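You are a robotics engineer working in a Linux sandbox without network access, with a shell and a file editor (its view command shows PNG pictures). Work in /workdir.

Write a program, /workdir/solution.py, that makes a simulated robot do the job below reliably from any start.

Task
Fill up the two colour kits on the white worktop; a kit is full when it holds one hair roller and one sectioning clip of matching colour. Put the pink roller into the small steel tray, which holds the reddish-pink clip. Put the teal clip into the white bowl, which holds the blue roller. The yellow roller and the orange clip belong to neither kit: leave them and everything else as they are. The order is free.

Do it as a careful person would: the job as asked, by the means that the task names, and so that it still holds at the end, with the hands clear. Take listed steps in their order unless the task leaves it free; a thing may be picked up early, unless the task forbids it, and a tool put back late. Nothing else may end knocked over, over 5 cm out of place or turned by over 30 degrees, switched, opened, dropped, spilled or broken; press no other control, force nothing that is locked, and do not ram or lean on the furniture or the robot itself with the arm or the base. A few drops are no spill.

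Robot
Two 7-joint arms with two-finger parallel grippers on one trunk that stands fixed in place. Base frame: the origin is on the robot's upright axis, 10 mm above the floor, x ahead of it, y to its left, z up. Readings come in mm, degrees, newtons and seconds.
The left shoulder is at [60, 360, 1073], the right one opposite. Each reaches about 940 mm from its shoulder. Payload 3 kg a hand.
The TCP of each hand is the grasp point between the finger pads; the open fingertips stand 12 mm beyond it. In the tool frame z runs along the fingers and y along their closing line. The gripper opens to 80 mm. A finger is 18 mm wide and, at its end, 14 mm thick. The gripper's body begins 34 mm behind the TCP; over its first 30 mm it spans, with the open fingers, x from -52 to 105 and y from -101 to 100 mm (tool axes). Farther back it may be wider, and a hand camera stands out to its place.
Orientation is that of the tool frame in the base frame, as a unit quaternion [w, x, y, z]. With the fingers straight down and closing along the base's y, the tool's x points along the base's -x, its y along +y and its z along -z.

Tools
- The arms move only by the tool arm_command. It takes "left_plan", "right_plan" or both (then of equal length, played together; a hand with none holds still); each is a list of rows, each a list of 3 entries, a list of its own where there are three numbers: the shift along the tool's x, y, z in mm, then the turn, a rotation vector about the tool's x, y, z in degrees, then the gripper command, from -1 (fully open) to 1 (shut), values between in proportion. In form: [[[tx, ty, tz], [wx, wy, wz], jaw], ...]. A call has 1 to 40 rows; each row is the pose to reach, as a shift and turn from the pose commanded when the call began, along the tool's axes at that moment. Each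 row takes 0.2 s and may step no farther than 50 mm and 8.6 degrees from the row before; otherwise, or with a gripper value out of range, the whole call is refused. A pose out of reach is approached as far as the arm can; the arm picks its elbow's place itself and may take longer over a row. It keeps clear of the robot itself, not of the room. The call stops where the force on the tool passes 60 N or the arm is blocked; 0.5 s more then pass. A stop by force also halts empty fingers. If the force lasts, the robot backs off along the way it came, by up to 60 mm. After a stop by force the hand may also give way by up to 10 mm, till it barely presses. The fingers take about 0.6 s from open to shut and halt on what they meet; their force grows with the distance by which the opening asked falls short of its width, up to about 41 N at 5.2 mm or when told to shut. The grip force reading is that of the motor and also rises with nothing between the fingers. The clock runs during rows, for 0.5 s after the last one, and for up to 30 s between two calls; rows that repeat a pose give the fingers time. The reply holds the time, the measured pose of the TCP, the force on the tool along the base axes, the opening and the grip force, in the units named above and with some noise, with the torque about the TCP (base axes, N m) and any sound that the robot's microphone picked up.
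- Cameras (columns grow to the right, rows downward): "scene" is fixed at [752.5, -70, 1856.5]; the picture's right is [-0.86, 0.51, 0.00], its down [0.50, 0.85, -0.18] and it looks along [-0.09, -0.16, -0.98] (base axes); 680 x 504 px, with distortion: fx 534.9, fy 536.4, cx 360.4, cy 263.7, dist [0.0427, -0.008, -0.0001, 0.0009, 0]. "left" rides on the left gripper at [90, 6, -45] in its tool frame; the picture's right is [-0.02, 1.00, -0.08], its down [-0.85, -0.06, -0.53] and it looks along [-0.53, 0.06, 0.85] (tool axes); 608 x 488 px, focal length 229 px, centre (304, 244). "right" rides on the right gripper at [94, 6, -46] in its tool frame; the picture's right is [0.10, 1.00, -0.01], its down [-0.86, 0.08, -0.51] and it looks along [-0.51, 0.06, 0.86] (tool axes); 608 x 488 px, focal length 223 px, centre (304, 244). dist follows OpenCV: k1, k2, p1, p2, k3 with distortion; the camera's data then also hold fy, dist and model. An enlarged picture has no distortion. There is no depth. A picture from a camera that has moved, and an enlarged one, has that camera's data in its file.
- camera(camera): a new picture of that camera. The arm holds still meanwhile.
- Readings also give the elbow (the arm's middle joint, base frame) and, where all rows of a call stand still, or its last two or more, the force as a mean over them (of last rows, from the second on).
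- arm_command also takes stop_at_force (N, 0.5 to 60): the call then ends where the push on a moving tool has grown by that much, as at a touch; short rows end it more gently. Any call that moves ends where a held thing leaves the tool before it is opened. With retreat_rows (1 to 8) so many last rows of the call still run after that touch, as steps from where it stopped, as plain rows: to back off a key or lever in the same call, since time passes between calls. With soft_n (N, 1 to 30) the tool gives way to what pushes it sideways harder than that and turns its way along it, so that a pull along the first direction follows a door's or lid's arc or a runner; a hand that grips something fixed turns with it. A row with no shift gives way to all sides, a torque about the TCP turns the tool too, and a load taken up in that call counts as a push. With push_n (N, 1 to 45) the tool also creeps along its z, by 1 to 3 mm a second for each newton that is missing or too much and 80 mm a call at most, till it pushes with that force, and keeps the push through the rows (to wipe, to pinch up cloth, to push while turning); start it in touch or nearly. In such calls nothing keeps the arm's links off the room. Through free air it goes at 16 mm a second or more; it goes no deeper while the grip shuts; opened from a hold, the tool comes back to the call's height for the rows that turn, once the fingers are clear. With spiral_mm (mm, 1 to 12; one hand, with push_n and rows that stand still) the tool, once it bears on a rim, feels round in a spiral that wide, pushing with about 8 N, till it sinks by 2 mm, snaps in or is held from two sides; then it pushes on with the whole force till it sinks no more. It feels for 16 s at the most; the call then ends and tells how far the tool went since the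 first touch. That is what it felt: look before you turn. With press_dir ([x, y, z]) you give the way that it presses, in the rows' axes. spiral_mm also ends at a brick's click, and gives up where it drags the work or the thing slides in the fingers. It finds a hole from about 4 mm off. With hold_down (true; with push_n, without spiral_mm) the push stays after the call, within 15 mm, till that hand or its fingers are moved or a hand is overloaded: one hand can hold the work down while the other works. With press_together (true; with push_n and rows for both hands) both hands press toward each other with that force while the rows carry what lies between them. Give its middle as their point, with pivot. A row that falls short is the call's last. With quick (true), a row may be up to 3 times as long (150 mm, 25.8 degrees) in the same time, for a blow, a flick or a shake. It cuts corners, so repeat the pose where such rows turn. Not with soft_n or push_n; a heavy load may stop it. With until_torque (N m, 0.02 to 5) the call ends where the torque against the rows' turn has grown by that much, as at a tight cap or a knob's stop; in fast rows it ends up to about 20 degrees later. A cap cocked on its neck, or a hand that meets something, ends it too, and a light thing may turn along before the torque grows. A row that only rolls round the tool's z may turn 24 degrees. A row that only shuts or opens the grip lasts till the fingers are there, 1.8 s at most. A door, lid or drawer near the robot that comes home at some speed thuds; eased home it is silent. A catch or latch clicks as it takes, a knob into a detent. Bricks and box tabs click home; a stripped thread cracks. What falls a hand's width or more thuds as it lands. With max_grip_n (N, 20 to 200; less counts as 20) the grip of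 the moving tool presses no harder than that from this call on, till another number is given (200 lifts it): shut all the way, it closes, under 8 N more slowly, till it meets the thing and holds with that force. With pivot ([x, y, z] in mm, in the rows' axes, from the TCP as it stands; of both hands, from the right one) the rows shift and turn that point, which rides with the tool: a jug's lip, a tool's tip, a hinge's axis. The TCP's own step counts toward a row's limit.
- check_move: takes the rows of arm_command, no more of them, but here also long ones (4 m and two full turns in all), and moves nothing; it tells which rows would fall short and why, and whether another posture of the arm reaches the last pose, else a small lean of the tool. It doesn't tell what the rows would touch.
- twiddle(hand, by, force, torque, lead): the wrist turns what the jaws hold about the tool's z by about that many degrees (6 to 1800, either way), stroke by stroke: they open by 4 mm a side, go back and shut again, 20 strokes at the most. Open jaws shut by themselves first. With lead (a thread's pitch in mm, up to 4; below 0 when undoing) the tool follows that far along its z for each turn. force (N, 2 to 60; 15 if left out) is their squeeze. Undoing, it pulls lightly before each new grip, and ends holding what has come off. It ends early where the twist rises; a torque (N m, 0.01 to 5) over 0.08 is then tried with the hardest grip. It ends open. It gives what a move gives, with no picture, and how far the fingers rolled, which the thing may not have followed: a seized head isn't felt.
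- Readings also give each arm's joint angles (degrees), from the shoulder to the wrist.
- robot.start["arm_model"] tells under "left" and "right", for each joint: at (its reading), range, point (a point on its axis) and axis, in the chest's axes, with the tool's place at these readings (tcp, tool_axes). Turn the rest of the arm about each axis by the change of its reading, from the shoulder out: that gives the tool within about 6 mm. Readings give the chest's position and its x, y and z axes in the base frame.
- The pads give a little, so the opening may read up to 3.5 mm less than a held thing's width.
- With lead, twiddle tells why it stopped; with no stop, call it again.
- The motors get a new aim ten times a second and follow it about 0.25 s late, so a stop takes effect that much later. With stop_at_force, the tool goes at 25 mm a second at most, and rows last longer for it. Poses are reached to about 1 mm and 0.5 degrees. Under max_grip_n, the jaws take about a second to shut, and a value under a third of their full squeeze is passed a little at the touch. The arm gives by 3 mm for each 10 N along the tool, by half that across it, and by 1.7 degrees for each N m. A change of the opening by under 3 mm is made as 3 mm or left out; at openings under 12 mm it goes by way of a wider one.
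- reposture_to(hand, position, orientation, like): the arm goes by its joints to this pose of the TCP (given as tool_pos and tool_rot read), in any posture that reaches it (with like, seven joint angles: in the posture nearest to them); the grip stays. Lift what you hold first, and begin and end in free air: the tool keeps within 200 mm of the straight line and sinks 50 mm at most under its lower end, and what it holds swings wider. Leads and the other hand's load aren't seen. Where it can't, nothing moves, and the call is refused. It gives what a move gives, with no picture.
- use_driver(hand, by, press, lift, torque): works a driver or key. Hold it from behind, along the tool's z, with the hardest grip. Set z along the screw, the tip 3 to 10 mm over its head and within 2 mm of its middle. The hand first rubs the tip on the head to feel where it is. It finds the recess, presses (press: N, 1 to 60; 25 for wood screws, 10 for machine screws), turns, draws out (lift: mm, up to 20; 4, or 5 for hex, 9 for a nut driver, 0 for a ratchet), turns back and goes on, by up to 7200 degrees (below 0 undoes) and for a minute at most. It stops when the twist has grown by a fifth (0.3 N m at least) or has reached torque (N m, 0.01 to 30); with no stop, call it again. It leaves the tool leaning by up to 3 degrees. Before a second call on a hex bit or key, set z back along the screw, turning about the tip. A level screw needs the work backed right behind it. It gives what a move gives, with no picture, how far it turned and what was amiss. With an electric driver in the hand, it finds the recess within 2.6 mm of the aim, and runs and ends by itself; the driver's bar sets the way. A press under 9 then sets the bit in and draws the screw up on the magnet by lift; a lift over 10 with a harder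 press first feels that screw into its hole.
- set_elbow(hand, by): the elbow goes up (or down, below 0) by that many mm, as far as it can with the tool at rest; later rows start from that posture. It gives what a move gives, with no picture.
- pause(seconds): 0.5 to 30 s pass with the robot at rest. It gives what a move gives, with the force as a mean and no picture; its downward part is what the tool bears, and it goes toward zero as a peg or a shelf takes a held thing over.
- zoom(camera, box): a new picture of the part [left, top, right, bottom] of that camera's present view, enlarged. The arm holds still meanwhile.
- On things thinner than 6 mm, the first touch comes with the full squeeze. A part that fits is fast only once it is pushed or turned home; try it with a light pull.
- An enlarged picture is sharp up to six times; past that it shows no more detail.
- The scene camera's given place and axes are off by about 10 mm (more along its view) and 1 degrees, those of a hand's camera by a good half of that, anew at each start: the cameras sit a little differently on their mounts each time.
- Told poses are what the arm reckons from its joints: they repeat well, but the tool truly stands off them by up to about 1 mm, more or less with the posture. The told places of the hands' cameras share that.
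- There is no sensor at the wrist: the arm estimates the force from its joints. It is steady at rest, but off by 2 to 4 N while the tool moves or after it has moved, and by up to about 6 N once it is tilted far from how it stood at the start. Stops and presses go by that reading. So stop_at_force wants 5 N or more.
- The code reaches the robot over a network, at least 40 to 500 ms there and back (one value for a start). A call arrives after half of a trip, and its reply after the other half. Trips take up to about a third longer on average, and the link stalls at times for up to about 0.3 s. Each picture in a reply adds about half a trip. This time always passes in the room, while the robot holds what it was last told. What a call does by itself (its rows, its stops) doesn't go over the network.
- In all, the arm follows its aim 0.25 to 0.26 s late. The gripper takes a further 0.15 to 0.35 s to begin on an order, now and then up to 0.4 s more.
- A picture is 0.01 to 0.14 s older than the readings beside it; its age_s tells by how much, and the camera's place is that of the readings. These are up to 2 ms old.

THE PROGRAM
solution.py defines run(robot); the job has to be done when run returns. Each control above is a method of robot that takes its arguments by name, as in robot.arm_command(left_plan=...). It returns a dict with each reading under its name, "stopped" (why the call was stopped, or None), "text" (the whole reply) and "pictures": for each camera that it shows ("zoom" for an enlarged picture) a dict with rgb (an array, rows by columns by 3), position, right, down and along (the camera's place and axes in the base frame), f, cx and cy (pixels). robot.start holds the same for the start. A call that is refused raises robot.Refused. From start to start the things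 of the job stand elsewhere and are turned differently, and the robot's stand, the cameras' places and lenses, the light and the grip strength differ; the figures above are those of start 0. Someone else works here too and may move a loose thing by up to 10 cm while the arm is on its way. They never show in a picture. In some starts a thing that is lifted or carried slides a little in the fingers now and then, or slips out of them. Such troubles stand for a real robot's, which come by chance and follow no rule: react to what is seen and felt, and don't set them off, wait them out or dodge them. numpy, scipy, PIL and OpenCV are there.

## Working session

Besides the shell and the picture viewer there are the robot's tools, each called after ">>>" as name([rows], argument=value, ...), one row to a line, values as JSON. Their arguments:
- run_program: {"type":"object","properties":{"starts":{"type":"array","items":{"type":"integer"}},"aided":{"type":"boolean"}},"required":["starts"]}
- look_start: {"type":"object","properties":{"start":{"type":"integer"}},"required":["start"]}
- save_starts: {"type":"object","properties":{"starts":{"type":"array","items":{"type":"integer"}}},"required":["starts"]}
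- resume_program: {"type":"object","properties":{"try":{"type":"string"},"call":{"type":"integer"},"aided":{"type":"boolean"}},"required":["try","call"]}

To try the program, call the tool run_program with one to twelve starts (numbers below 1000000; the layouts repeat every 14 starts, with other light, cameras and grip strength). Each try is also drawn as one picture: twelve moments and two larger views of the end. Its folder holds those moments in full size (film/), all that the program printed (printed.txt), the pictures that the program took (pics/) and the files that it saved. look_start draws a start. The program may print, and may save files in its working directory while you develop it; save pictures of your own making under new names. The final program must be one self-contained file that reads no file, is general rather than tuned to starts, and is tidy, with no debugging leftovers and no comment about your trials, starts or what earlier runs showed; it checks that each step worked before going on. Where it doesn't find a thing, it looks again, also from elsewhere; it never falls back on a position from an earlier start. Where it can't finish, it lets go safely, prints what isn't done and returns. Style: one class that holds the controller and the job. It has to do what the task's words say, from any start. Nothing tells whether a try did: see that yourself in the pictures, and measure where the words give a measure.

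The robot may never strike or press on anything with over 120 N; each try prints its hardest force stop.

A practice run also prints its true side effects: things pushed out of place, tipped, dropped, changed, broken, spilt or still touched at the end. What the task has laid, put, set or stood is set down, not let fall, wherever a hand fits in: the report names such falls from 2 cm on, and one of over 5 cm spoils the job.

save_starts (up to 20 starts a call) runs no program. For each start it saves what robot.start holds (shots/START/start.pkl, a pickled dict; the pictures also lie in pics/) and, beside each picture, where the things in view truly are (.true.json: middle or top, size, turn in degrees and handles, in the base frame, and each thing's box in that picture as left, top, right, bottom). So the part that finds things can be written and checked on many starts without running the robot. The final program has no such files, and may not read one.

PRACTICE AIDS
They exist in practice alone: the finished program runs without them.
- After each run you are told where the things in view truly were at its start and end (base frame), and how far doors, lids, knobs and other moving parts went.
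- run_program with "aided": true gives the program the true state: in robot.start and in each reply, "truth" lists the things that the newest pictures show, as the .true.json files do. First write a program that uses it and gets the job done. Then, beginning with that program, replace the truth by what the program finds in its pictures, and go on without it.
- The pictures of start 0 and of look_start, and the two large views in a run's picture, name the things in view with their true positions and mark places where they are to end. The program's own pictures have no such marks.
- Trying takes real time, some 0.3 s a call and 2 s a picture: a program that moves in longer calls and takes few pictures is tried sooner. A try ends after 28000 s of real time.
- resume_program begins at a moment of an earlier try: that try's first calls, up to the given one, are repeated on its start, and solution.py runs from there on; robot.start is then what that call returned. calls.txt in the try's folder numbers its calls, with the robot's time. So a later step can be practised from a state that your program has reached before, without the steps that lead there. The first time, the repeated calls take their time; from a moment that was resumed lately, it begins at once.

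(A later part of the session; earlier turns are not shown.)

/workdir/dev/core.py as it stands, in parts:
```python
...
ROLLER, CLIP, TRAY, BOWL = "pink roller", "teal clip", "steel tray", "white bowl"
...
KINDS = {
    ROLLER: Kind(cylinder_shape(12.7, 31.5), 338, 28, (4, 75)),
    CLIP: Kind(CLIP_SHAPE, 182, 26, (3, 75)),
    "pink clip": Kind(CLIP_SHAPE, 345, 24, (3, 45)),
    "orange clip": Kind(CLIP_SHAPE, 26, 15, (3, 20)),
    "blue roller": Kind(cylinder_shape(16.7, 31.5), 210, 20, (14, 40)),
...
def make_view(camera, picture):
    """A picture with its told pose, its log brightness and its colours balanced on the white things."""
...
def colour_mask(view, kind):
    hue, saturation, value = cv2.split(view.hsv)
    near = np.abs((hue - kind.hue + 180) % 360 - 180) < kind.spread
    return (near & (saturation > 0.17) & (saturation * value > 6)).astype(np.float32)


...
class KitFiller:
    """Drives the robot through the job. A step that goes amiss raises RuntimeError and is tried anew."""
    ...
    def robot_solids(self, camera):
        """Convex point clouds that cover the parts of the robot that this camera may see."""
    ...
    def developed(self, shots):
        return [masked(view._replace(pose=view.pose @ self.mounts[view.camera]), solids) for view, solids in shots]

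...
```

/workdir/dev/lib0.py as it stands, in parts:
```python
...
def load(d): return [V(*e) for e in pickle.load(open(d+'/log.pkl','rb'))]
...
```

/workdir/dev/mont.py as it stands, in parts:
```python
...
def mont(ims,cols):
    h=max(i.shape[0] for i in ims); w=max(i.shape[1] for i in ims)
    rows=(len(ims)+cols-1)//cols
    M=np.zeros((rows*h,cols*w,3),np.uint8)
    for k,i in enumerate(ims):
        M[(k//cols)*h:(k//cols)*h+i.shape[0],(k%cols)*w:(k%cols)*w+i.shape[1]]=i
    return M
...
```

>>> run_program(starts=[1,2,3,4,5,6,7], aided=true)

```text
start 1: the program ran to its end; ended at 276 s after 160 calls; force stops 0; side effects: none; picture: runs/007_start1/film.png
truly, at the start (base frame, mm): small hair roller middle [666.0, -68.0, 934.0], turned 104.0 degrees; pin tray middle [845.0, -35.0, 912.0], turned -179.0 degrees; sectioning clip middle [652.0, 60.0, 909.0], turned -6.0 degrees; tint bowl middle [830.0, 115.0, 933.0], turned -179.0 degrees; sectioning clip middle [689.0, -175.0, 909.0], turned -178.0 degrees; orange clip jaw middle [688.0, -163.0, 909.0], turned to -0.0 degrees (shut 0.0, open 32.0); teal clip jaw middle [652.0, 49.0, 909.0], turned to -0.0 degrees (shut 0.0, open 32.0); tint bowl middle [733.0, 233.0, 933.0], turned -178.0 degrees; tint brush middle [672.0, 386.0, 905.0], turned -146.0 degrees; hair grip middle [839.0, -62.0, 907.0], turned -179.0 degrees; kitchen scale tare button middle [698.0, 509.0, 922.0], slid to -0.0 (shut 0.0, open 2.0); hair grip middle [838.0, -36.0, 907.0], turned -174.0 degrees; lid middle [900.0, 328.0, 1055.0], turned -125.0 degrees; hair grip middle [850.0, -49.0, 907.0], turned 176.0 degrees
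truly, at the end (base frame, mm): small hair roller middle [850.0, -15.0, 922.0], turned 177.0 degrees; pin tray middle [845.0, -35.0, 912.0], turned -179.0 degrees; sectioning clip middle [841.0, 119.0, 948.0], turned -89.0 degrees; tint bowl middle [830.0, 115.0, 933.0], turned -179.0 degrees; kitchen scale tare button middle [698.0, 509.0, 922.0], slid to -0.0 (shut 0.0, open 2.0); tint brush middle [672.0, 386.0, 905.0], turned -146.0 degrees
truly, parts that move: orange clip jaw turns from 0 (shut) to 32 (open) degrees: -0 at the start, -0 to -0 on the way, -0 at the end; teal clip jaw turns from 0 (shut) to 32 (open) degrees: -0 at the start, -0 to -0 on the way, -0 at the end; kitchen scale tare button slides from 0 (shut) to 2 (open) mm: -0 at the start, -0 to -0 on the way, -0 at the end; pink clip jaw turns from 0 (shut) to 32 (open) degrees: -0 at the start, -0 to -0 on the way, -0 at the end
Looking again: the pink roller is not in the fingers.
Looking again: the teal clip is no longer where it was.

start 2: the program ran to its end; ended at 269 s after 150 calls; force stops 0; side effects: none; picture: runs/007_start2/film.png
truly, at the start (base frame, mm): small hair roller middle [585.0, 11.0, 940.0], turned 114.0 degrees; pin tray middle [734.0, -42.0, 918.0], turned 169.0 degrees; sectioning clip middle [599.0, -105.0, 915.0], turned 68.0 degrees; tint bowl middle [739.0, 108.0, 939.0], turned -163.0 degrees; tint bowl middle [621.0, 225.0, 939.0], turned -173.0 degrees; sectioning clip middle [611.0, -186.0, 915.0], turned -173.0 degrees; orange clip jaw middle [609.0, -175.0, 915.0], turned to -0.0 degrees (shut 0.0, open 32.0); lid middle [796.0, 314.0, 1061.0], turned -133.0 degrees; teal clip jaw middle [610.0, -108.0, 915.0], turned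 to -0.0 degrees (shut 0.0, open 32.0); medium hair roller middle [739.0, 108.0, 930.0], turned -163.0 degrees; tint brush middle [564.0, 371.0, 911.0], turned -146.0 degrees
truly, at the end (base frame, mm): small hair roller middle [738.0, -19.0, 927.0], turned 168.0 degrees; pin tray middle [734.0, -42.0, 918.0], turned 169.0 degrees; sectioning clip middle [736.0, 102.0, 954.0], turned 105.0 degrees; tint bowl middle [739.0, 108.0, 939.0], turned -163.0 degrees; kitchen scale tare button middle [599.0, 515.0, 928.0], slid to -0.0 (shut 0.0, open 2.0); tint brush middle [564.0, 371.0, 911.0], turned -146.0 degrees; tint bowl middle [621.0, 225.0, 939.0], turned -173.0 degrees; kitchen scale middle [678.0, 579.0, 917.0], turned -83.0 degrees; sectioning clip middle [611.0, -186.0, 915.0], turned -173.0 degrees; orange clip jaw middle [609.0, -175.0, 915.0], turned to -0.0 degrees (shut 0.0, open 32.0); lid middle [796.0, 314.0, 1061.0], turned -133.0 degrees
truly, parts that move: orange clip jaw turns from 0 (shut) to 32 (open) degrees: -0 at the start, -0 to -0 on the way, -0 at the end; teal clip jaw turns from 0 (shut) to 32 (open) degrees: -0 at the start, -0 to -0 on the way, -0 at the end; kitchen scale tare button slides from 0 (shut) to 2 (open) mm: -0 at the start, -0 to -0 on the way, -0 at the end; pink clip jaw turns from 0 (shut) to 32 (open) degrees: -0 at the start, -0 to -0 on the way, -0 at the end
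Looking again: the teal clip is no longer where it was.
Looking again: the white bowl is no longer where it was.

start 3: the program ran to its end; ended at 399 s after 218 calls; force stops 0; side effects: none; picture: runs/007_start3/film.png
truly, at the start (base frame, mm): small hair roller middle [735.0, -223.0, 923.0], turned -166.0 degrees; pin tray middle [749.0, -78.0, 920.0], turned 180.0 degrees; sectioning clip middle [585.0, -23.0, 916.0], turned -20.0 degrees; tint bowl middle [746.0, 116.0, 940.0], turned -159.0 degrees; lid middle [740.0, 324.0, 1062.0], turned -65.0 degrees; tint bowl middle [636.0, 243.0, 940.0], turned -176.0 degrees; developer bottle middle [740.0, 324.0, 989.0], turned -65.0 degrees; medium hair roller middle [746.0, 116.0, 931.0], turned -159.0 degrees; sectioning clip middle [605.0, -166.0, 916.0], turned -176.0 degrees; orange clip jaw middle [603.0, -155.0, 916.0], turned to -0.0 degrees (shut 0.0, open 32.0); measuring jug middle [900.0, 248.0, 982.0], turned 43.0 degrees; hair grip middle [743.0, -104.0, 914.0], turned 180.0 degrees; sectioning clip middle [768.0, -87.0, 930.0], turned 180.0 degrees; pink clip jaw middle [767.0, -76.0, 930.0], turned to -0.0 degrees (shut 0.0, open 32.0); hair grip middle [755.0, -91.0, 914.0], turned 175.0 degrees; teal clip jaw middle [582.0, -34.0, 916.0], turned to -0.0 degrees (shut 0.0, open 32.0)
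truly, at the end (base frame, mm): small hair roller middle [757.0, -58.0, 929.0], turned 175.0 degrees; pin tray middle [749.0, -78.0, 920.0], turned 180.0 degrees; sectioning clip middle [754.0, 112.0, 955.0], turned 90.0 degrees; tint bowl middle [746.0, 116.0, 940.0], turned -159.0 degrees; lid middle [740.0, 324.0, 1062.0], turned -65.0 degrees; tint brush middle [638.0, 427.0, 912.0], turned -173.0 degrees; tint bowl middle [637.0, 243.0, 940.0], turned -176.0 degrees; developer bottle middle [740.0, 324.0, 989.0], turned -65.0 degrees; sectioning clip middle [605.0, -166.0, 916.0], turned -176.0 degrees; orange clip jaw middle [603.0, -155.0, 916.0], turned to -0.0 degrees (shut 0.0, open 32.0)
truly, parts that move: orange clip jaw turns from 0 (shut) to 32 (open) degrees: -0 at the start, -0 to -0 on the way, -0 at the end; pink clip jaw turns from 0 (shut) to 32 (open) degrees: -0 at the start, -0 to -0 on the way, -0 at the end; teal clip jaw turns from 0 (shut) to 32 (open) degrees: -0 at the start, -0 to -0 on the way, -0 at the end; kitchen scale tare button slides from 0 (shut) to 2 (open) mm: -0 at the start, -0 to -0 on the way, -0 at the end
Looking again: the pink roller is not seen in the steel tray.
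Looking again: the teal clip is not seen in the white bowl.

start 4: the program ran to its end; ended at 163 s after 83 calls; force stops 0; side effects: none; picture: runs/007_start4/film.png
truly, at the start (base frame, mm): small hair roller middle [768.0, -106.0, 946.0], turned -176.0 degrees; pin tray middle [799.0, -8.0, 924.0], turned -169.0 degrees; sectioning clip middle [557.0, 266.0, 921.0], turned -147.0 degrees; tint bowl middle [812.0, 124.0, 945.0], turned -180.0 degrees; teal clip jaw middle [550.0, 275.0, 921.0], turned to -0.0 degrees (shut 0.0, open 32.0); sectioning clip middle [654.0, -128.0, 921.0], turned -179.0 degrees; orange clip jaw middle [652.0, -117.0, 921.0], turned to -0.0 degrees (shut 0.0, open 32.0); tint bowl middle [704.0, 280.0, 945.0], turned -179.0 degrees; lid middle [833.0, 380.0, 1067.0], turned -110.0 degrees; tint brush middle [667.0, 402.0, 917.0], turned -174.0 degrees; kitchen scale tare button middle [711.0, 514.0, 934.0], slid to -0.0 (shut 0.0, open 2.0); developer bottle middle [833.0, 380.0, 993.0], turned -110.0 degrees
truly, at the end (base frame, mm): small hair roller middle [798.0, 11.0, 932.0], turned 6.0 degrees; pin tray middle [799.0, -8.0, 924.0], turned -169.0 degrees; sectioning clip middle [807.0, 123.0, 960.0], turned 90.0 degrees; tint bowl middle [812.0, 124.0, 945.0], turned -180.0 degrees; tint brush middle [667.0, 402.0, 917.0], turned -174.0 degrees; kitchen scale tare button middle [711.0, 514.0, 934.0], slid to -0.0 (shut 0.0, open 2.0); tint bowl middle [704.0, 280.0, 945.0], turned -179.0 degrees; lid middle [833.0, 380.0, 1067.0], turned -110.0 degrees
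truly, parts that move: teal clip jaw turns from 0 (shut) to 32 (open) degrees: -0 at the start, -0 to -0 on the way, -0 at the end; orange clip jaw turns from 0 (shut) to 32 (open) degrees: -0 at the start, -0 to -0 on the way, -0 at the end; kitchen scale tare button slides from 0 (shut) to 2 (open) mm: -0 at the start, -0 to -0 on the way, -0 at the end; pink clip jaw turns from 0 (shut) to 32 (open) degrees: -0 at the start, -0 to -0 on the way, -0 at the end

start 5: the program ran to its end; ended at 138 s after 83 calls; force stops 0; side effects: none; picture: runs/007_start5/film.png
truly, at the start (base frame, mm): small hair roller middle [762.0, -138.0, 941.0], turned 157.0 degrees; pin tray middle [749.0, -65.0, 919.0], turned -158.0 degrees; sectioning clip middle [629.0, 11.0, 916.0], turned 74.0 degrees; tint bowl middle [735.0, 113.0, 940.0], turned -172.0 degrees; sectioning clip middle [603.0, -151.0, 916.0], turned -176.0 degrees; orange clip jaw middle [601.0, -140.0, 916.0], turned to -0.0 degrees (shut 0.0, open 32.0); lid middle [776.0, 249.0, 1062.0], turned -39.0 degrees; tint bowl middle [634.0, 258.0, 940.0], turned -176.0 degrees; teal clip jaw middle [640.0, 9.0, 916.0], turned to -0.0 degrees (shut 0.0, open 32.0); hair grip middle [752.0, -92.0, 914.0], turned -158.0 degrees; hair grip middle [743.0, -68.0, 914.0], turned -153.0 degrees; hair grip middle [733.0, -43.0, 914.0], turned -163.0 degrees; sectioning clip middle [770.0, -64.0, 930.0], turned -158.0 degrees; pink clip jaw middle [765.0, -54.0, 930.0], turned to -0.0 degrees (shut 0.0, open 32.0); hair grip middle [759.0, -75.0, 914.0], turned -163.0 degrees; hair grip middle [749.0, -51.0, 914.0], turned -158.0 degrees
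truly, at the end (base frame, mm): small hair roller middle [750.0, -43.0, 929.0], turned 18.0 degrees; pin tray middle [749.0, -65.0, 919.0], turned -158.0 degrees; sectioning clip middle [740.0, 119.0, 955.0], turned -60.0 degrees; tint bowl middle [735.0, 113.0, 940.0], turned -172.0 degrees; kitchen scale tare button middle [553.0, 641.0, 929.0], slid to -0.0 (shut 0.0, open 2.0); tint bowl middle [634.0, 258.0, 940.0], turned -176.0 degrees; tint brush middle [651.0, 417.0, 912.0], turned -178.0 degrees; kitchen scale middle [653.0, 619.0, 918.0], turned -135.0 degrees; lid middle [776.0, 249.0, 1062.0], turned -39.0 degrees; sectioning clip middle [603.0, -151.0, 916.0], turned -176.0 degrees; orange clip jaw middle [601.0, -140.0, 916.0], turned to -0.0 degrees (shut 0.0, open 32.0)
truly, parts that move: orange clip jaw turns from 0 (shut) to 32 (open) degrees: -0 at the start, -0 to -0 on the way, -0 at the end; teal clip jaw turns from 0 (shut) to 32 (open) degrees: -0 at the start, -0 to -0 on the way, -0 at the end; pink clip jaw turns from 0 (shut) to 32 (open) degrees: -0 at the start, -0 to -0 on the way, -0 at the end; kitchen scale tare button slides from 0 (shut) to 2 (open) mm: -0 at the start, -0 to -0 on the way, -0 at the end

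start 6: the program ran to its end; ended at 108 s after 56 calls; force stops 0; side effects: none; picture: runs/007_start6/film.png
truly, at the start (base frame, mm): small hair roller middle [633.0, -260.0, 941.0], turned -131.0 degrees; pin tray middle [746.0, -90.0, 919.0], turned 178.0 degrees; sectioning clip middle [603.0, -33.0, 916.0], turned -78.0 degrees; tint bowl middle [715.0, 54.0, 940.0], turned -168.0 degrees; sectioning clip middle [589.0, -217.0, 916.0], turned -179.0 degrees; orange clip jaw middle [587.0, -206.0, 916.0], turned to -0.0 degrees (shut 0.0, open 32.0); lid middle [765.0, 295.0, 1062.0], turned -111.0 degrees; tint bowl middle [641.0, 190.0, 940.0], turned -179.0 degrees; developer bottle middle [765.0, 295.0, 988.0], turned -111.0 degrees; tint brush middle [590.0, 390.0, 912.0], turned 170.0 degrees; medium hair roller middle [715.0, 54.0, 931.0], turned -168.0 degrees; teal clip jaw middle [592.0, -36.0, 916.0], turned to -0.0 degrees (shut 0.0, open 32.0); hair grip middle [739.0, -116.0, 914.0], turned 178.0 degrees; sectioning clip middle [765.0, -99.0, 930.0], turned 180.0 degrees; hair grip middle [751.0, -104.0, 914.0], turned 173.0 degrees; kitchen scale tare button middle [634.0, 462.0, 928.0], slid to -0.0 (shut 0.0, open 2.0)
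truly, at the end (base frame, mm): small hair roller middle [633.0, -260.0, 941.0], turned -131.0 degrees; pin tray middle [746.0, -90.0, 919.0], turned 178.0 degrees; sectioning clip middle [722.0, 58.0, 955.0], turned -75.0 degrees; tint bowl middle [715.0, 54.0, 940.0], turned -168.0 degrees; kitchen scale tare button middle [634.0, 462.0, 928.0], slid to -0.0 (shut 0.0, open 2.0); tint brush middle [590.0, 390.0, 912.0], turned 170.0 degrees; sectioning clip middle [589.0, -217.0, 916.0], turned -179.0 degrees; orange clip jaw middle [587.0, -206.0, 916.0], turned to -0.0 degrees (shut 0.0, open 32.0); lid middle [765.0, 295.0, 1062.0], turned -111.0 degrees; tint bowl middle [641.0, 190.0, 940.0], turned -179.0 degrees; kitchen scale middle [720.0, 517.0, 918.0], turned -90.0 degrees; developer bottle middle [765.0, 295.0, 988.0], turned -111.0 degrees
truly, parts that move: orange clip jaw turns from 0 (shut) to 32 (open) degrees: -0 at the start, -0 to -0 on the way, -0 at the end; teal clip jaw turns from 0 (shut) to 32 (open) degrees: -0 at the start, -0 to -0 on the way, -0 at the end; kitchen scale tare button slides from 0 (shut) to 2 (open) mm: -0 at the start, -0 to -0 on the way, -0 at the end; pink clip jaw turns from 0 (shut) to 32 (open) degrees: -0 at the start, -0 to -0 on the way, -0 at the end

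start 7: the program ran to its end; ended at 514 s after 273 calls; force stops 0; side effects: none; picture: runs/007_start7/film.png
truly, at the start (base frame, mm): small hair roller middle [621.0, -12.0, 920.0], turned -168.0 degrees; pin tray middle [808.0, -85.0, 916.0], turned -158.0 degrees; sectioning clip middle [602.0, -106.0, 913.0], turned -78.0 degrees; tint bowl middle [827.0, 60.0, 937.0], turned 168.0 degrees; tint bowl middle [717.0, 206.0, 937.0], turned -176.0 degrees; tint brush middle [648.0, 332.0, 909.0], turned -155.0 degrees; lid middle [854.0, 303.0, 1059.0], turned -112.0 degrees; teal clip jaw middle [591.0, -110.0, 913.0], turned to -0.0 degrees (shut 0.0, open 32.0); developer bottle middle [854.0, 303.0, 985.0], turned -112.0 degrees; sectioning clip middle [690.0, -204.0, 913.0], turned -176.0 degrees; orange clip jaw middle [688.0, -193.0, 913.0], turned to -0.0 degrees (shut 0.0, open 32.0); kitchen scale tare button middle [649.0, 536.0, 925.0], slid to -0.0 (shut 0.0, open 2.0); medium hair roller middle [827.0, 60.0, 928.0], turned 168.0 degrees; kitchen scale middle [751.0, 538.0, 915.0], turned -121.0 degrees
truly, at the end (base frame, mm): small hair roller middle [807.0, -65.0, 925.0], turned 19.0 degrees; pin tray middle [808.0, -85.0, 916.0], turned -158.0 degrees; sectioning clip middle [602.0, -106.0, 913.0], turned -78.0 degrees; tint bowl middle [827.0, 60.0, 937.0], turned 168.0 degrees; kitchen scale tare button middle [649.0, 536.0, 925.0], slid to -0.0 (shut 0.0, open 2.0); tint brush middle [648.0, 332.0, 909.0], turned -155.0 degrees
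truly, parts that move: teal clip jaw turns from 0 (shut) to 32 (open) degrees: -0 at the start, -0 to -0 on the way, -0 at the end; orange clip jaw turns from 0 (shut) to 32 (open) degrees: -0 at the start, -0 to -0 on the way, -0 at the end; kitchen scale tare button slides from 0 (shut) to 2 (open) mm: -0 at the start, -0 to -0 on the way, -0 at the end; pink clip jaw turns from 0 (shut) to 32 (open) degrees: -0 at the start, -0 to -0 on the way, -0 at the end
Looking again: the pink roller is not seen in the steel tray.
Looking again: the teal clip is no longer where it was.
Looking again: the teal clip is no longer where it was.
Looking again: the teal clip is no longer where it was.
Looking again: the teal clip is no longer where it was.
Looking again: the teal clip is no longer where it was.
Not done: the pink roller is not in the steel tray.
Not done: the teal clip is not in the white bowl.
```

```bash
cd /workdir/runs && grep -v '^ *[0-9.]*   #' 007_start6/notes.txt | cut -c1-170 | head -14; echo; grep -v '^ *[0-9.]*   #' 007_start7/notes.txt | grep -v 'find_rims\|yellow\|cap\|orange' | cut -c1-170 | head -48
```

```text
  48.4 calibrate 908.8052471353619 (8.0s)
  48.4 find pink roller [742.8 -95.3 927.9] yaw -5.7 pitch 5.7 zup 0.96 score 0.33 w 14.4 | err [109.8 164.7 -13.1] true yaw -131.0 tilt 90 (1.4s)
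  48.4 find teal clip [597.1 -34.8 916.2] yaw -77.7 pitch 0.2 zup 1.00 score 0.75 w 14.9 | err [-0.2 -0.6  0.2] true yaw -78.0 tilt 1 (1.6s)
  48.4 find pink clip [764.8 -93.2 930.9] yaw 179.1 pitch -9.7 zup 0.99 score 0.48 w 14.4 | err [167.4 -59.   14.9] true yaw -78.0 tilt 1 (2.0s)
  48.4 find orange clip [ 588.6 -211.4  915.9] yaw -179.1 pitch -0.3 zup 1.00 score 0.81 w 11.4 | err [-0.3 -0.2 -0.1] true yaw -179.0 tilt 1 (0.9s)
  48.4 find blue roller [716.2  53.3 931. ] yaw 12.1 pitch -1.0 zup 1.00 score 0.73 w 15.0 | err [ 83.2 313.3 -10. ] true yaw -131.0 tilt 90 (0.7s)
  48.4 find yellow roller [932.  -28.  930.2] yaw 1.6 pitch 1.2 zup 1.00 score 0.80 w 11.3 | err [299.  232.  -10.8] true yaw -131.0 tilt 90 (0.6s)
  48.4 find bottle cap [ 764.6  295.  1059.2] yaw 41.3 pitch -13.4 zup 0.97 score 0.57 w 4.6  (0.9s)
  48.4 find_rims steel tray [746.7 -90.8 908.8] yaw -1.9 pitch 0.0 zup 1.00 score 0.84 w 14.5 | err [  0.7  -0.8 -10.2] true yaw 178.0 tilt 0 (0.9s)
  48.4 find_rims white bowl [640.7 191.  908.8] yaw 0.2 pitch 0.0 zup 1.00 score 0.67 w 12.8 | err [ -0.3   1.  -31.2] true yaw -179.0 tilt 0 (0.1s)
  48.4 find_rims white bowl [716.4  54.1 908.8] yaw -0.4 pitch 0.0 zup 1.00 score 0.69 w 14.7 | err [  1.4   0.1 -31.2] true yaw -168.0 tilt 0 (0.1s)
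  48.4 find_rims jug [918.7 100.1 908.8] yaw -0.1 pitch 0.0 zup 1.00 score 0.29 w 10.2  (0.3s)
  48.4 > plan teal clip
  48.4 plan right cost 3.6 [596.2 -41.7 923.7   9.9  -1.3  82.3] 34 (2.0s)

  45.4 calibrate 906.9152760304924 (7.6s)
  45.4 find pink roller [621.1 -12.1 920.2] yaw 12.2 pitch 0.6 zup 1.00 score 0.91 w 15.0 | err [ 0.1 -0.1  0.2] true yaw -168.0 tilt 0 (1.0s)
  45.4 find teal clip [ 595.9 -108.5  914.3] yaw -77.8 pitch -0.3 zup 0.99 score 0.61 w 14.9 | err [-0.4 -1.3  1.3] true yaw -78.0 tilt 1 (2.2s)
  45.4 find pink clip [825.8 -80.4 928.9] yaw -157.8 pitch -9.5 zup 0.98 score 0.57 w 14.0 | err [229.5  26.8  15.9] true yaw -78.0 tilt 1 (2.0s)
  45.4 find blue roller [827.1  59.6 930.3] yaw 168.1 pitch 2.1 zup 0.96 score 0.58 w 14.8 | err [206.1  71.6  10.3] true yaw -168.0 tilt 0 (0.9s)
  45.4 > plan pink roller
  45.4 plan right cost 0.4 [639.6  -8.1 924.6  -3.7  19.7  12.3] 40 (1.7s)
  69.7 fit pink roller [621.6 -12.6 919.6] yaw 12.3 pitch 0.0 zup 1.00 score 0.82 w 2.0 | err [ 0.6 -0.6 -0.4] true yaw -168.0 tilt 0 (0.0s)
  72.5 fit pink roller [621.2 -11.5 919.6] yaw 14.6 pitch 0.0 zup 1.00 score 0.70 w 1.0 | err [ 0.2  0.5 -0.4] true yaw -168.0 tilt 0 (0.0s)
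  72.5 > lower right [640.2  -8.6 924.6  -3.7  19.7  12.4]
  75.8 fit pink roller [621.4 -12.9 919.6] yaw 11.8 pitch 0.0 zup 1.00 score 0.58 w 1.0 | err [ 0.4 -0.9 -0.4] true yaw -168.0 tilt 0 (0.0s)
  80.6 fit pink roller [620.3 -13.1 967.1] yaw 12.7 pitch -0.7 zup 0.99 score 0.96 w 1.3 | err [-0.7 -0.1  2.1] true yaw -167.0 tilt 0 (0.0s)
  80.6 > put pink roller
  89.0 fit pink roller [807.2 -60.5 987.6] yaw -156.8 pitch 15.2 zup 0.96 score 0.81 w 1.2 | err [0.2 0.5 1.6] true yaw 22.0 tilt 14 (0.0s)
  89.0 fit_rims steel tray [808.3 -85.  906.9] yaw 22.1 pitch 0.0 zup 1.00 score 0.44 w 2.0 | err [ 0.3 -0.  -9.1] true yaw -158.0 tilt 0 (0.0s)
  93.1 > lower right [789.9 -67.1 945.2   3.2  -8.8 200.6]
  99.7 > inspect pink roller right
 109.0 find pink roller [811.6 -59.6 966.1] yaw 21.1 pitch -6.9 zup 0.99 score 0.43 w 3.0 | err [ 4.6  5.4 41.1] true yaw 19.0 tilt 9 (0.4s)
 109.0 find pink clip [825.5 -81.3 932.9] yaw -156.3 pitch -11.3 zup 0.97 score 0.55 w 3.0 | err [229.2  25.9  19.9] true yaw -78.0 tilt 1 (1.1s)
 109.0 !  inspect the pink roller is not seen in the steel tray
 109.0 > recover
 152.0 find pink roller [804.9 -61.5 932.4] yaw 19.2 pitch -1.1 zup 1.00 score 0.37 w 14.0 | err [-2.1  3.5  7.4] true yaw 19.0 tilt 9 (1.3s)
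 152.0 find teal clip [ 595.8 -108.7  913.8] yaw -77.7 pitch -0.2 zup 1.00 score 0.62 w 14.9 | err [-0.5 -1.5  0.8] true yaw -78.0 tilt 1 (2.2s)
 152.0 find pink clip [826.7 -82.9 927.1] yaw -153.9 pitch -12.5 zup 0.97 score 0.40 w 14.0 | err [230.4  24.3  14.1] true yaw -78.0 tilt 1 (1.9s)
 152.0 find blue roller [827.1  59.4 929.8] yaw 167.9 pitch 2.2 zup 0.97 score 0.57 w 14.8 | err [ 20.1 124.4   4.8] true yaw 19.0 tilt 9 (0.9s)
 152.0 > plan teal clip
 152.0 plan left cost 0.2 [592.4 -93.1 921.8  -9.8  -2.1 -77.7] 26 (0.9s)
 167.9 fit teal clip [ 596.1 -109.   913.4] yaw -78.3 pitch -0.0 zup 1.00 score 0.86 w 2.0 | err [-0.2 -1.8  0.4] true yaw -78.0 tilt 1 (0.0s)
 170.5 fit teal clip [ 597.7 -113.4  913.4] yaw -78.0 pitch -0.0 zup 1.00 score 0.78 w 1.0 | err [ 1.4 -6.2  0.4] true yaw -78.0 tilt 1 (0.0s)
 170.5 > lower left [592.9 -93.3 921.8  -9.8  -2.  -78.3]
 173.8 fit teal clip [ 598.2 -113.3  913.4] yaw -77.5 pitch -0.0 zup 1.00 score 0.27 w 1.0 | err [ 1.9 -6.1  0.4] true yaw -78.0 tilt 1 (0.0s)
 173.8 > recover
 223.7 find pink roller [804.8 -61.7 934.1] yaw 19.3 pitch -0.5 zup 0.99 score 0.33 w 14.0 | err [-2.2  3.3  9.1] true yaw 19.0 tilt 9 (1.3s)
 223.7 find teal clip [ 595.9 -108.7  914. ] yaw -77.8 pitch -0.5 zup 0.99 score 0.60 w 14.9 | err [-0.4 -1.5  1. ] true yaw -78.0 tilt 1 (2.1s)
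 223.7 find pink clip [826.5 -83.  928.3] yaw -153.8 pitch -12.6 zup 0.97 score 0.38 w 14.0 | err [230.2  24.2  15.3] true yaw -78.0 tilt 1 (1.8s)
 223.7 find blue roller [827.1  59.4 929.8] yaw 167.6 pitch 2.0 zup 0.98 score 0.57 w 14.8 | err [ 20.1 124.4   4.8] true yaw 19.0 tilt 9 (0.9s)
 223.7 > plan teal clip
 223.7 plan left cost 0.2 [592.5 -93.1 921.8  -9.8  -2.1 -77.7] 26 (1.0s)
 239.4 fit teal clip [ 596.2 -109.1  913.4] yaw -78.5 pitch -0.0 zup 1.00 score 0.82 w 2.0 | err [-0.1 -1.9  0.4] true yaw -78.0 tilt 1 (0.0s)
 242.2 fit teal clip [ 597.5 -111.2  913.4] yaw -77.8 pitch -0.0 zup 1.00 score 0.76 w 1.0 | err [ 1.1 -4.   0.4] true yaw -78.0 tilt 1 (0.0s)
 242.2 > lower left [593.1 -93.4 921.8  -9.8  -2.  -78.5]
 245.6 fit teal clip [ 597.9 -112.2  913.4] yaw -77.6 pitch -0.0 zup 1.00 score 0.23 w 1.0 | err [ 1.6 -5.   0.4] true yaw -78.0 tilt 1 (0.0s)
 245.6 > recover
 294.7 find pink roller [804.6 -61.7 934. ] yaw 19.7 pitch -0.7 zup 0.99 score 0.35 w 14.0 | err [-2.4  3.3  9. ] true yaw 19.0 tilt 9 (1.3s)
 294.7 find teal clip [ 595.8 -108.7  913.7] yaw -77.7 pitch 0.0 zup 0.99 score 0.61 w 14.9 | err [-0.5 -1.5  0.7] true yaw -78.0 tilt 1 (2.1s)
 294.7 find pink clip [826.9 -82.9 928.3] yaw -153.8 pitch -12.7 zup 0.97 score 0.40 w 14.0 | err [230.5  24.3  15.3] true yaw -78.0 tilt 1 (1.9s)
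 294.7 find blue roller [827.1  59.4 929.8] yaw 167.7 pitch 2.0 zup 1.00 score 0.56 w 14.8 | err [ 20.1 124.4   4.8] true yaw 19.0 tilt 9 (1.0s)
 294.7 > plan teal clip
```

```bash
cd /workdir/runs && sed -n '/> plan pink/,/> recover/p' 007_start1/notes.txt | cut -c1-200 | head -24; grep -n 'teal' 007_start1/notes.txt | cut -c1-170
```

```text
  48.3 > plan pink roller
  48.3 plan right cost 0.6 [666.6 -62.6 953.  -34.9   2.6  85.7] 40 (0.4s)
  71.3   #30 right 14 rows -> [ 666.9  -62.1 1009.9  -34.7    2.4   85.5] w 80.0 g 0.0 F [0.3, -0.8, -0.2] q [ 15  45  31  66 -45 101 -40]  
  71.3 fit pink roller [666.7 -68.1 934. ] yaw 47.7 pitch -90.0 zup 0.00 score 0.83 w 2.0 | err [ 0.7 -0.1 -0. ] true yaw 104.0 tilt 90 (0.0s)
  74.3   #34 right 6 rows -> [666.2 -62.9 988.1 -34.9   2.7  86.3] w 40.0 g 0.1 F [0.0, 0.6, -0.8] q [ 15  46  31  67 -45 100 -40]  
  74.3 fit pink roller [667.3 -67.7 934. ] yaw 48.2 pitch -90.0 zup 0.00 score 0.70 w 1.0 | err [ 1.3  0.3 -0. ] true yaw 104.0 tilt 90 (0.0s)
  74.3 > lower right [667.1 -63.1 953.  -34.9   2.3  86.2]
  77.4   #36 right 11 rows -> [667.7 -63.3 952.9 -34.8   2.   86. ] w 40.0 g 0.0 F [0.2, -1.1, -0.4] q [ 15  48  30  70 -46  96 -38]  
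  77.4 fit pink roller [666.7 -68.5 934. ] yaw 49.9 pitch -90.0 zup 0.00 score 0.67 w 1.0 | err [ 0.7 -0.5 -0. ] true yaw 104.0 tilt 90 (0.0s)
  79.6   #38 right 4 rows -> [667.6 -63.3 953.  -34.8   2.   86. ] w 26.8 g 21.7 F [0.1, -1.0, -0.4] q [ 15  48  30  70 -46  96 -38]  
  81.5   #39 right 6 rows -> [667.7 -64.  997.7 -34.7   2.1  86. ] w 0.0 g 17.3 F [0.6, 0.8, -0.2] q [ 15  45  30  67 -45 100 -40] stopped in row 6 (right hand): the held thing left the tool; the comm
  81.5 > recover
 130.3 > plan pink roller
 130.3 plan right cost 0.6 [671.2 -66.8 953.   21.6  27.5 -38.1] 40 (0.4s)
 144.7   #73 right 14 rows -> [ 672.4  -67.6 1007.4   21.6   27.5  -38.3] w 80.0 g 0.0 F [-1.0, 1.1, -0.9] q [-13  50  48  71  -3  87  66]  
 144.7 fit pink roller [667.5 -64.2 934. ] yaw 12.5 pitch -90.0 zup 0.00 score 0.91 w 2.0 | err [ 0.5 -0.2 -0. ] true yaw 90.0 tilt 90 (0.0s)
 147.2   #77 right 5 rows -> [671.  -67.3 988.1  20.2  28.5 -35.2] w 40.0 g 0.1 F [-0.9, 1.6, -0.7] q [-12  51  47  70  -4  88  64]  
 147.2 fit pink roller [666.7 -64.5 934. ] yaw 11.0 pitch -90.0 zup 0.00 score 0.72 w 1.0 | err [-0.3 -0.5 -0. ] true yaw 90.0 tilt 90 (0.0s)
 147.2 > lower right [671.6 -67.  953.   20.   28.7 -34.9]
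 150.4   #79 right 11 rows -> [671.9 -67.6 952.5  19.8  28.8 -34.6] w 40.0 g 0.1 F [-0.5, -0.5, -2.2] q [-11  54  46  71  -5  85  62]  
 150.4 fit pink roller [667.1 -65.  934. ] yaw 9.7 pitch -90.0 zup 0.00 score 0.65 w 1.0 | err [ 0.1 -1.  -0. ] true yaw 90.0 tilt 90 (0.0s)
 152.7   #81 right 4 rows -> [671.9 -67.5 952.7  19.8  28.8 -34.6] w 26.8 g 22.5 F [-0.5, -0.6, -2.0] q [-11  54  46  71  -5  85  62]  
 154.6   #82 right 6 rows -> [671.8 -67.4 998.2  19.8  28.8 -34.6] w 26.8 g 22.0 F [-0.5, 0.9, 0.5] q [-12  52  48  68  -5  90  64]  
 154.6 fit pink roller [667.5 -64.4 978.7] yaw 143.3 pitch -87.0 zup -0.04 score 0.99 w 1.2 | err [ 0.5 -0.4 -0.3] true yaw -117.0 tilt 90 (0.0s)
17:  48.3 find teal clip [652.9  54.5 909.8] yaw -5.9 pitch 0.5 zup 1.00 score 0.67 w 15.0 | err [1.5 0.3 0.8] true yaw -6.0 tilt 1 (1.9s)
55: 130.3 find teal clip [653.1  54.5 910.1] yaw -5.9 pitch 0.3 zup 1.00 score 0.67 w 15.0 | err [1.7 0.2 1.1] true yaw -6.0 tilt 1 (1.9s)
92: 174.9 > plan teal clip
95: 181.2 fit teal clip [657.1 -20.6 909. ] yaw -18.2 pitch 0.0 zup 1.00 score 0.02 w 2.3 | err [ 2.  22.1 -0. ] true yaw -9.0 tilt 1 (0.0s)
113: 229.3 find teal clip [656.5 -43.4 910.2] yaw -8.9 pitch -0.8 zup 1.00 score 0.54 w 14.2 | err [ 1.5 -0.7  1.2] true yaw -9.0 tilt 1 (1.6s)
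123: 229.3 > plan teal clip
126: 244.4 fit teal clip [655.9 -43.4 909. ] yaw -8.4 pitch -0.0 zup 1.00 score 0.89 w 2.0 | err [ 0.8 -0.6 -0. ] true yaw -9.0 tilt 1 (0.0s)
128: 247.2 fit teal clip [659.1 -44.1 909. ] yaw -8.2 pitch -0.0 zup 1.00 score 0.79 w 1.0 | err [ 4.  -1.4 -0. ] true yaw -9.0 tilt 1 (0.0s)
131: 250.3 fit teal clip [659.4 -45.3 909. ] yaw -9.4 pitch -0.0 zup 1.00 score 0.55 w 1.0 | err [ 4.3 -2.5 -0. ] true yaw -9.0 tilt 1 (0.0s)
134: 255.3 fit teal clip [655.2 -43.6 953.3] yaw -8.3 pitch 0.6 zup 1.00 score 0.69 w 0.8 | err [ 0.1 -0.9  0.3] true yaw -9.0 tilt 1 (0.0s)
135: 255.3 > put teal clip
137: 259.3 fit teal clip [ 832.3  114.4 1001.3] yaw -58.7 pitch -0.7 zup 1.00 score 0.79 w 1.1 | err [ 0.3 -0.6  0.3] true yaw -59.0 tilt 5 (0.0s)
144: 269.2 > inspect teal clip left
148: 276.0 find teal clip [834.6 118.7 950.4] yaw -89.0 pitch -1.6 zup 1.00 score 0.65 w 3.0 | err [-0.6 -0.2  2.4] true yaw -89.0 tilt 1 (1.1s)
```

```bash
cd /workdir && cat dev/m.py dev/mont.py; python3 - <<'E'
import pickle
st,calls,S=pickle.load(open('runs/007_start1/log.pkl','rb'))
print(calls[38][2]['text'][:1500])
E
python3 dev/m.py /tmp/a.png 3 0.8 $(ls runs/007_start6/pics/*.png | sed -n '4,12p')
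```

```text
import sys,cv2
sys.path.insert(0,'/workdir/dev')
from mont import mont
# usage: m.py out cols scale files...
out,cols,sc=sys.argv[1],int(sys.argv[2]),float(sys.argv[3])
ims=[]
for f in sys.argv[4:]:
    im=cv2.imread(f); im=cv2.resize(im,None,fx=sc,fy=sc,interpolation=cv2.INTER_AREA)
    p=f.split('/'); cv2.putText(im,(p[-3] if len(p)>2 else '')+' '+p[-1][:-4],(4,14),0,0.45,(0,255,255),1); ims.append(im)
cv2.imwrite(out,mont(ims,cols))
import pickle,cv2,numpy as np,sys
def mont(ims,cols):
    h=max(i.shape[0] for i in ims); w=max(i.shape[1] for i in ims)
    rows=(len(ims)+cols-1)//cols
    M=np.zeros((rows*h,cols*w,3),np.uint8)
    for k,i in enumerate(ims):
        M[(k//cols)*h:(k//cols)*h+i.shape[0],(k%cols)*w:(k%cols)*w+i.shape[1]]=i
    return M
if __name__=='__main__':
  for cam in ['scene','left','right']:
    for g,ss in enumerate([range(0,6),range(6,12),range(12,18)]):
        ims=[]
        for s in ss:
            im=pickle.load(open(f'shots/{s}/start.pkl','rb'))['pictures'][cam]['rgb'][:,:,::-1].copy()
            cv2.putText(im,str(s),(10,30),0,1,(0,255,255),2)
            ims.append(im)
        cv2.imwrite(f'dev/m_{cam}_{g}.png',mont(ims,3))
time: 81.5
left_tool_pos: [399.4, 429.4, 1180.7]
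left_tool_rot: [0.162, 0.295, 0.94, -0.051]
left_ft_force: [-1.3, -1.2, -2.2]
left_ft_torque: [-0.01, -0.28, 0.19]
left_gripper_width: 80.0
left_grip_force: 0.1
left_joint angles: [-17.9, -47.2, -1.1, 147.6, 15.9, 68.6, -58.0]
left_elbow: [-108.1, 308.1, 1348.1]
right_tool_pos: [667.7, -64.0, 997.7]
right_tool_rot: [-0.217, -0.651, 0.698, -0.206]
right_ft_force: [0.6, 0.8, -0.2]
right_ft_torque: [0.01, 0.09, 0.06]
right_gripper_width: 0.0
right_grip_force: 17.3
right_joint angles: [15.3, 45.3, 30.3, 67.0, -45.0, 99.5, -40.1]
right_elbow: [314.0, -247.1, 1243.9]
right joints allow a turn about the tool's z of: [160.0, -170.0]
chest position: [0.0, 0.1, 1073.1]
chest axes: [[1.0, 0.0, 0.0], [0.0, 1.0, 0.0], [0.0, 0.0, 1.0]]
stopped in row 6 (right hand): the held thing left the tool; the commanded pose is now the measured one
```

View /tmp/a.png

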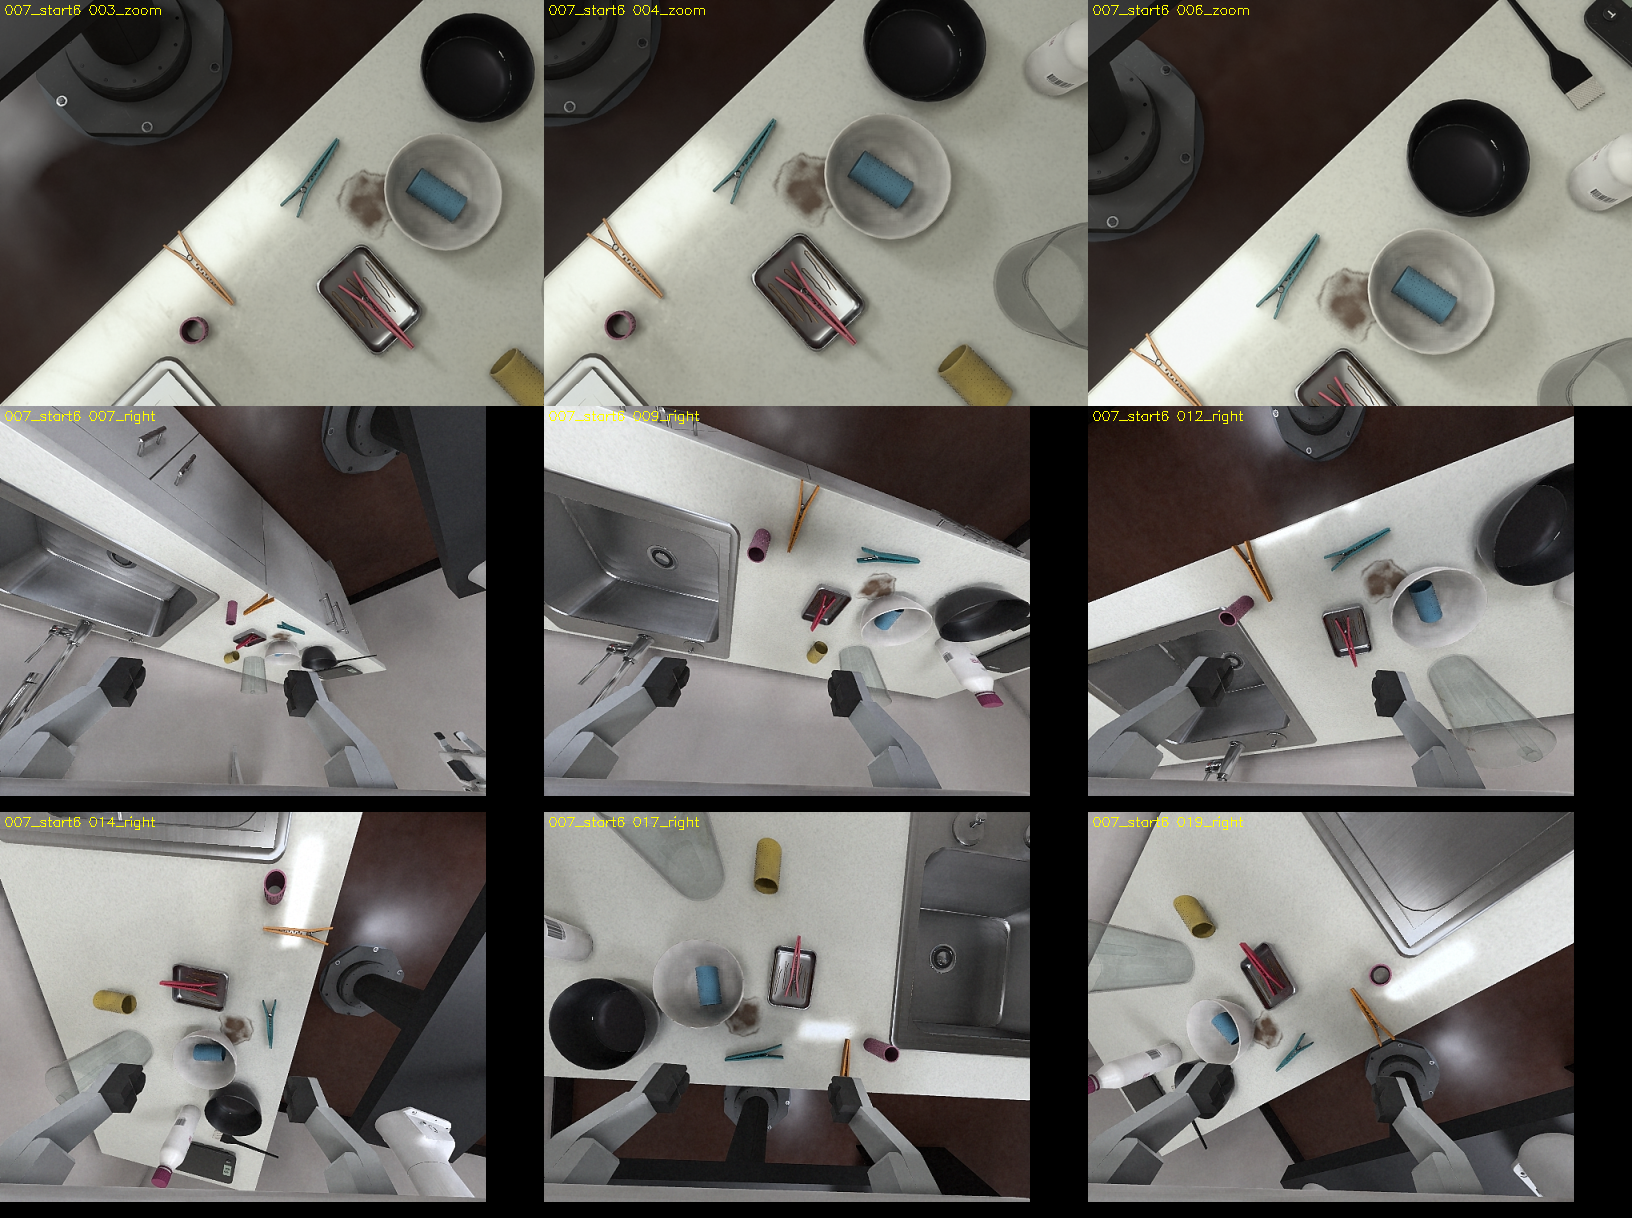

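```bash
cd /workdir && cat > dev/rp.py <<'E'
import sys,pickle,os
sys.path.insert(0,'/workdir/dev')
import numpy as np, cv2
import core
from core import *
from mont import mont
np.set_printoptions(precision=1,suppress=True,linewidth=200)
class Fake:
    def __init__(s,st): s.start=st
class Log:
    def __init__(s,d):
        s.d=d if '/' in d else '/workdir/runs/'+d
        s.start,s.calls,s.S=pickle.load(open(s.d+'/log.pkl','rb'))[:3]
        s.k=KitFiller(Fake(s.start))
        s.things,s.table,s.mounts=s.S[0][:3]
        s.k.mounts=s.mounts; s.k.table=s.table
        s.pics=[i+1 for i,c in enumerate(s.calls) if c[0] in('camera','zoom')]
    def readings(s,n):
        return next((c[2] for c in s.calls[:n][::-1] if 'left_tool_pos' in c[2]),s.start)
    def pic(s,n):
        name,kw,r=s.calls[n-1]
        return kw['camera'],r['pictures']['zoom' if name=='zoom' else kw['camera']]
    def shot(s,n):
        s.k.readings=s.readings(n); cam,p=s.pic(n)
        return make_view(cam,p),s.k.robot_solids(cam)
    def views(s,ns): return s.k.developed([s.shot(n) for n in ns])
    def survey(s): return s.pics[:15]
    def truth(s,n): return s.calls[n-1][2].get('truth')
def ps(P):
    if P is None: return 'None'
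    return '%s yaw %.1f pitch %.1f zup %.2f' % (P[:3, 3], np.degrees(np.arctan2(P[1, 0], P[0, 0])), np.degrees(np.arcsin(np.clip(P[2, 0], -1, 1))), P[2, 2])
E
cat > /tmp/t.py <<'E'
import sys; sys.path.insert(0,'/workdir/dev')
from rp import *
L=Log('007_start6'); ns=L.survey(); V=L.views(ns)
ims=[]
for n,v in list(zip(ns,V))[:9]:
    m=colour_mask(v,KINDS[ROLLER]); im=L.pic(n)[1]['rgb'][:,:,::-1].copy(); im[m>0]=(255,0,255); im[v.seen<.5]//=2
    ims.append(cv2.resize(im,None,fx=.6,fy=.6))
cv2.imwrite('/tmp/a.png',mont(ims,3))
E
python3 /tmp/t.py
```

```text
(no output)
```

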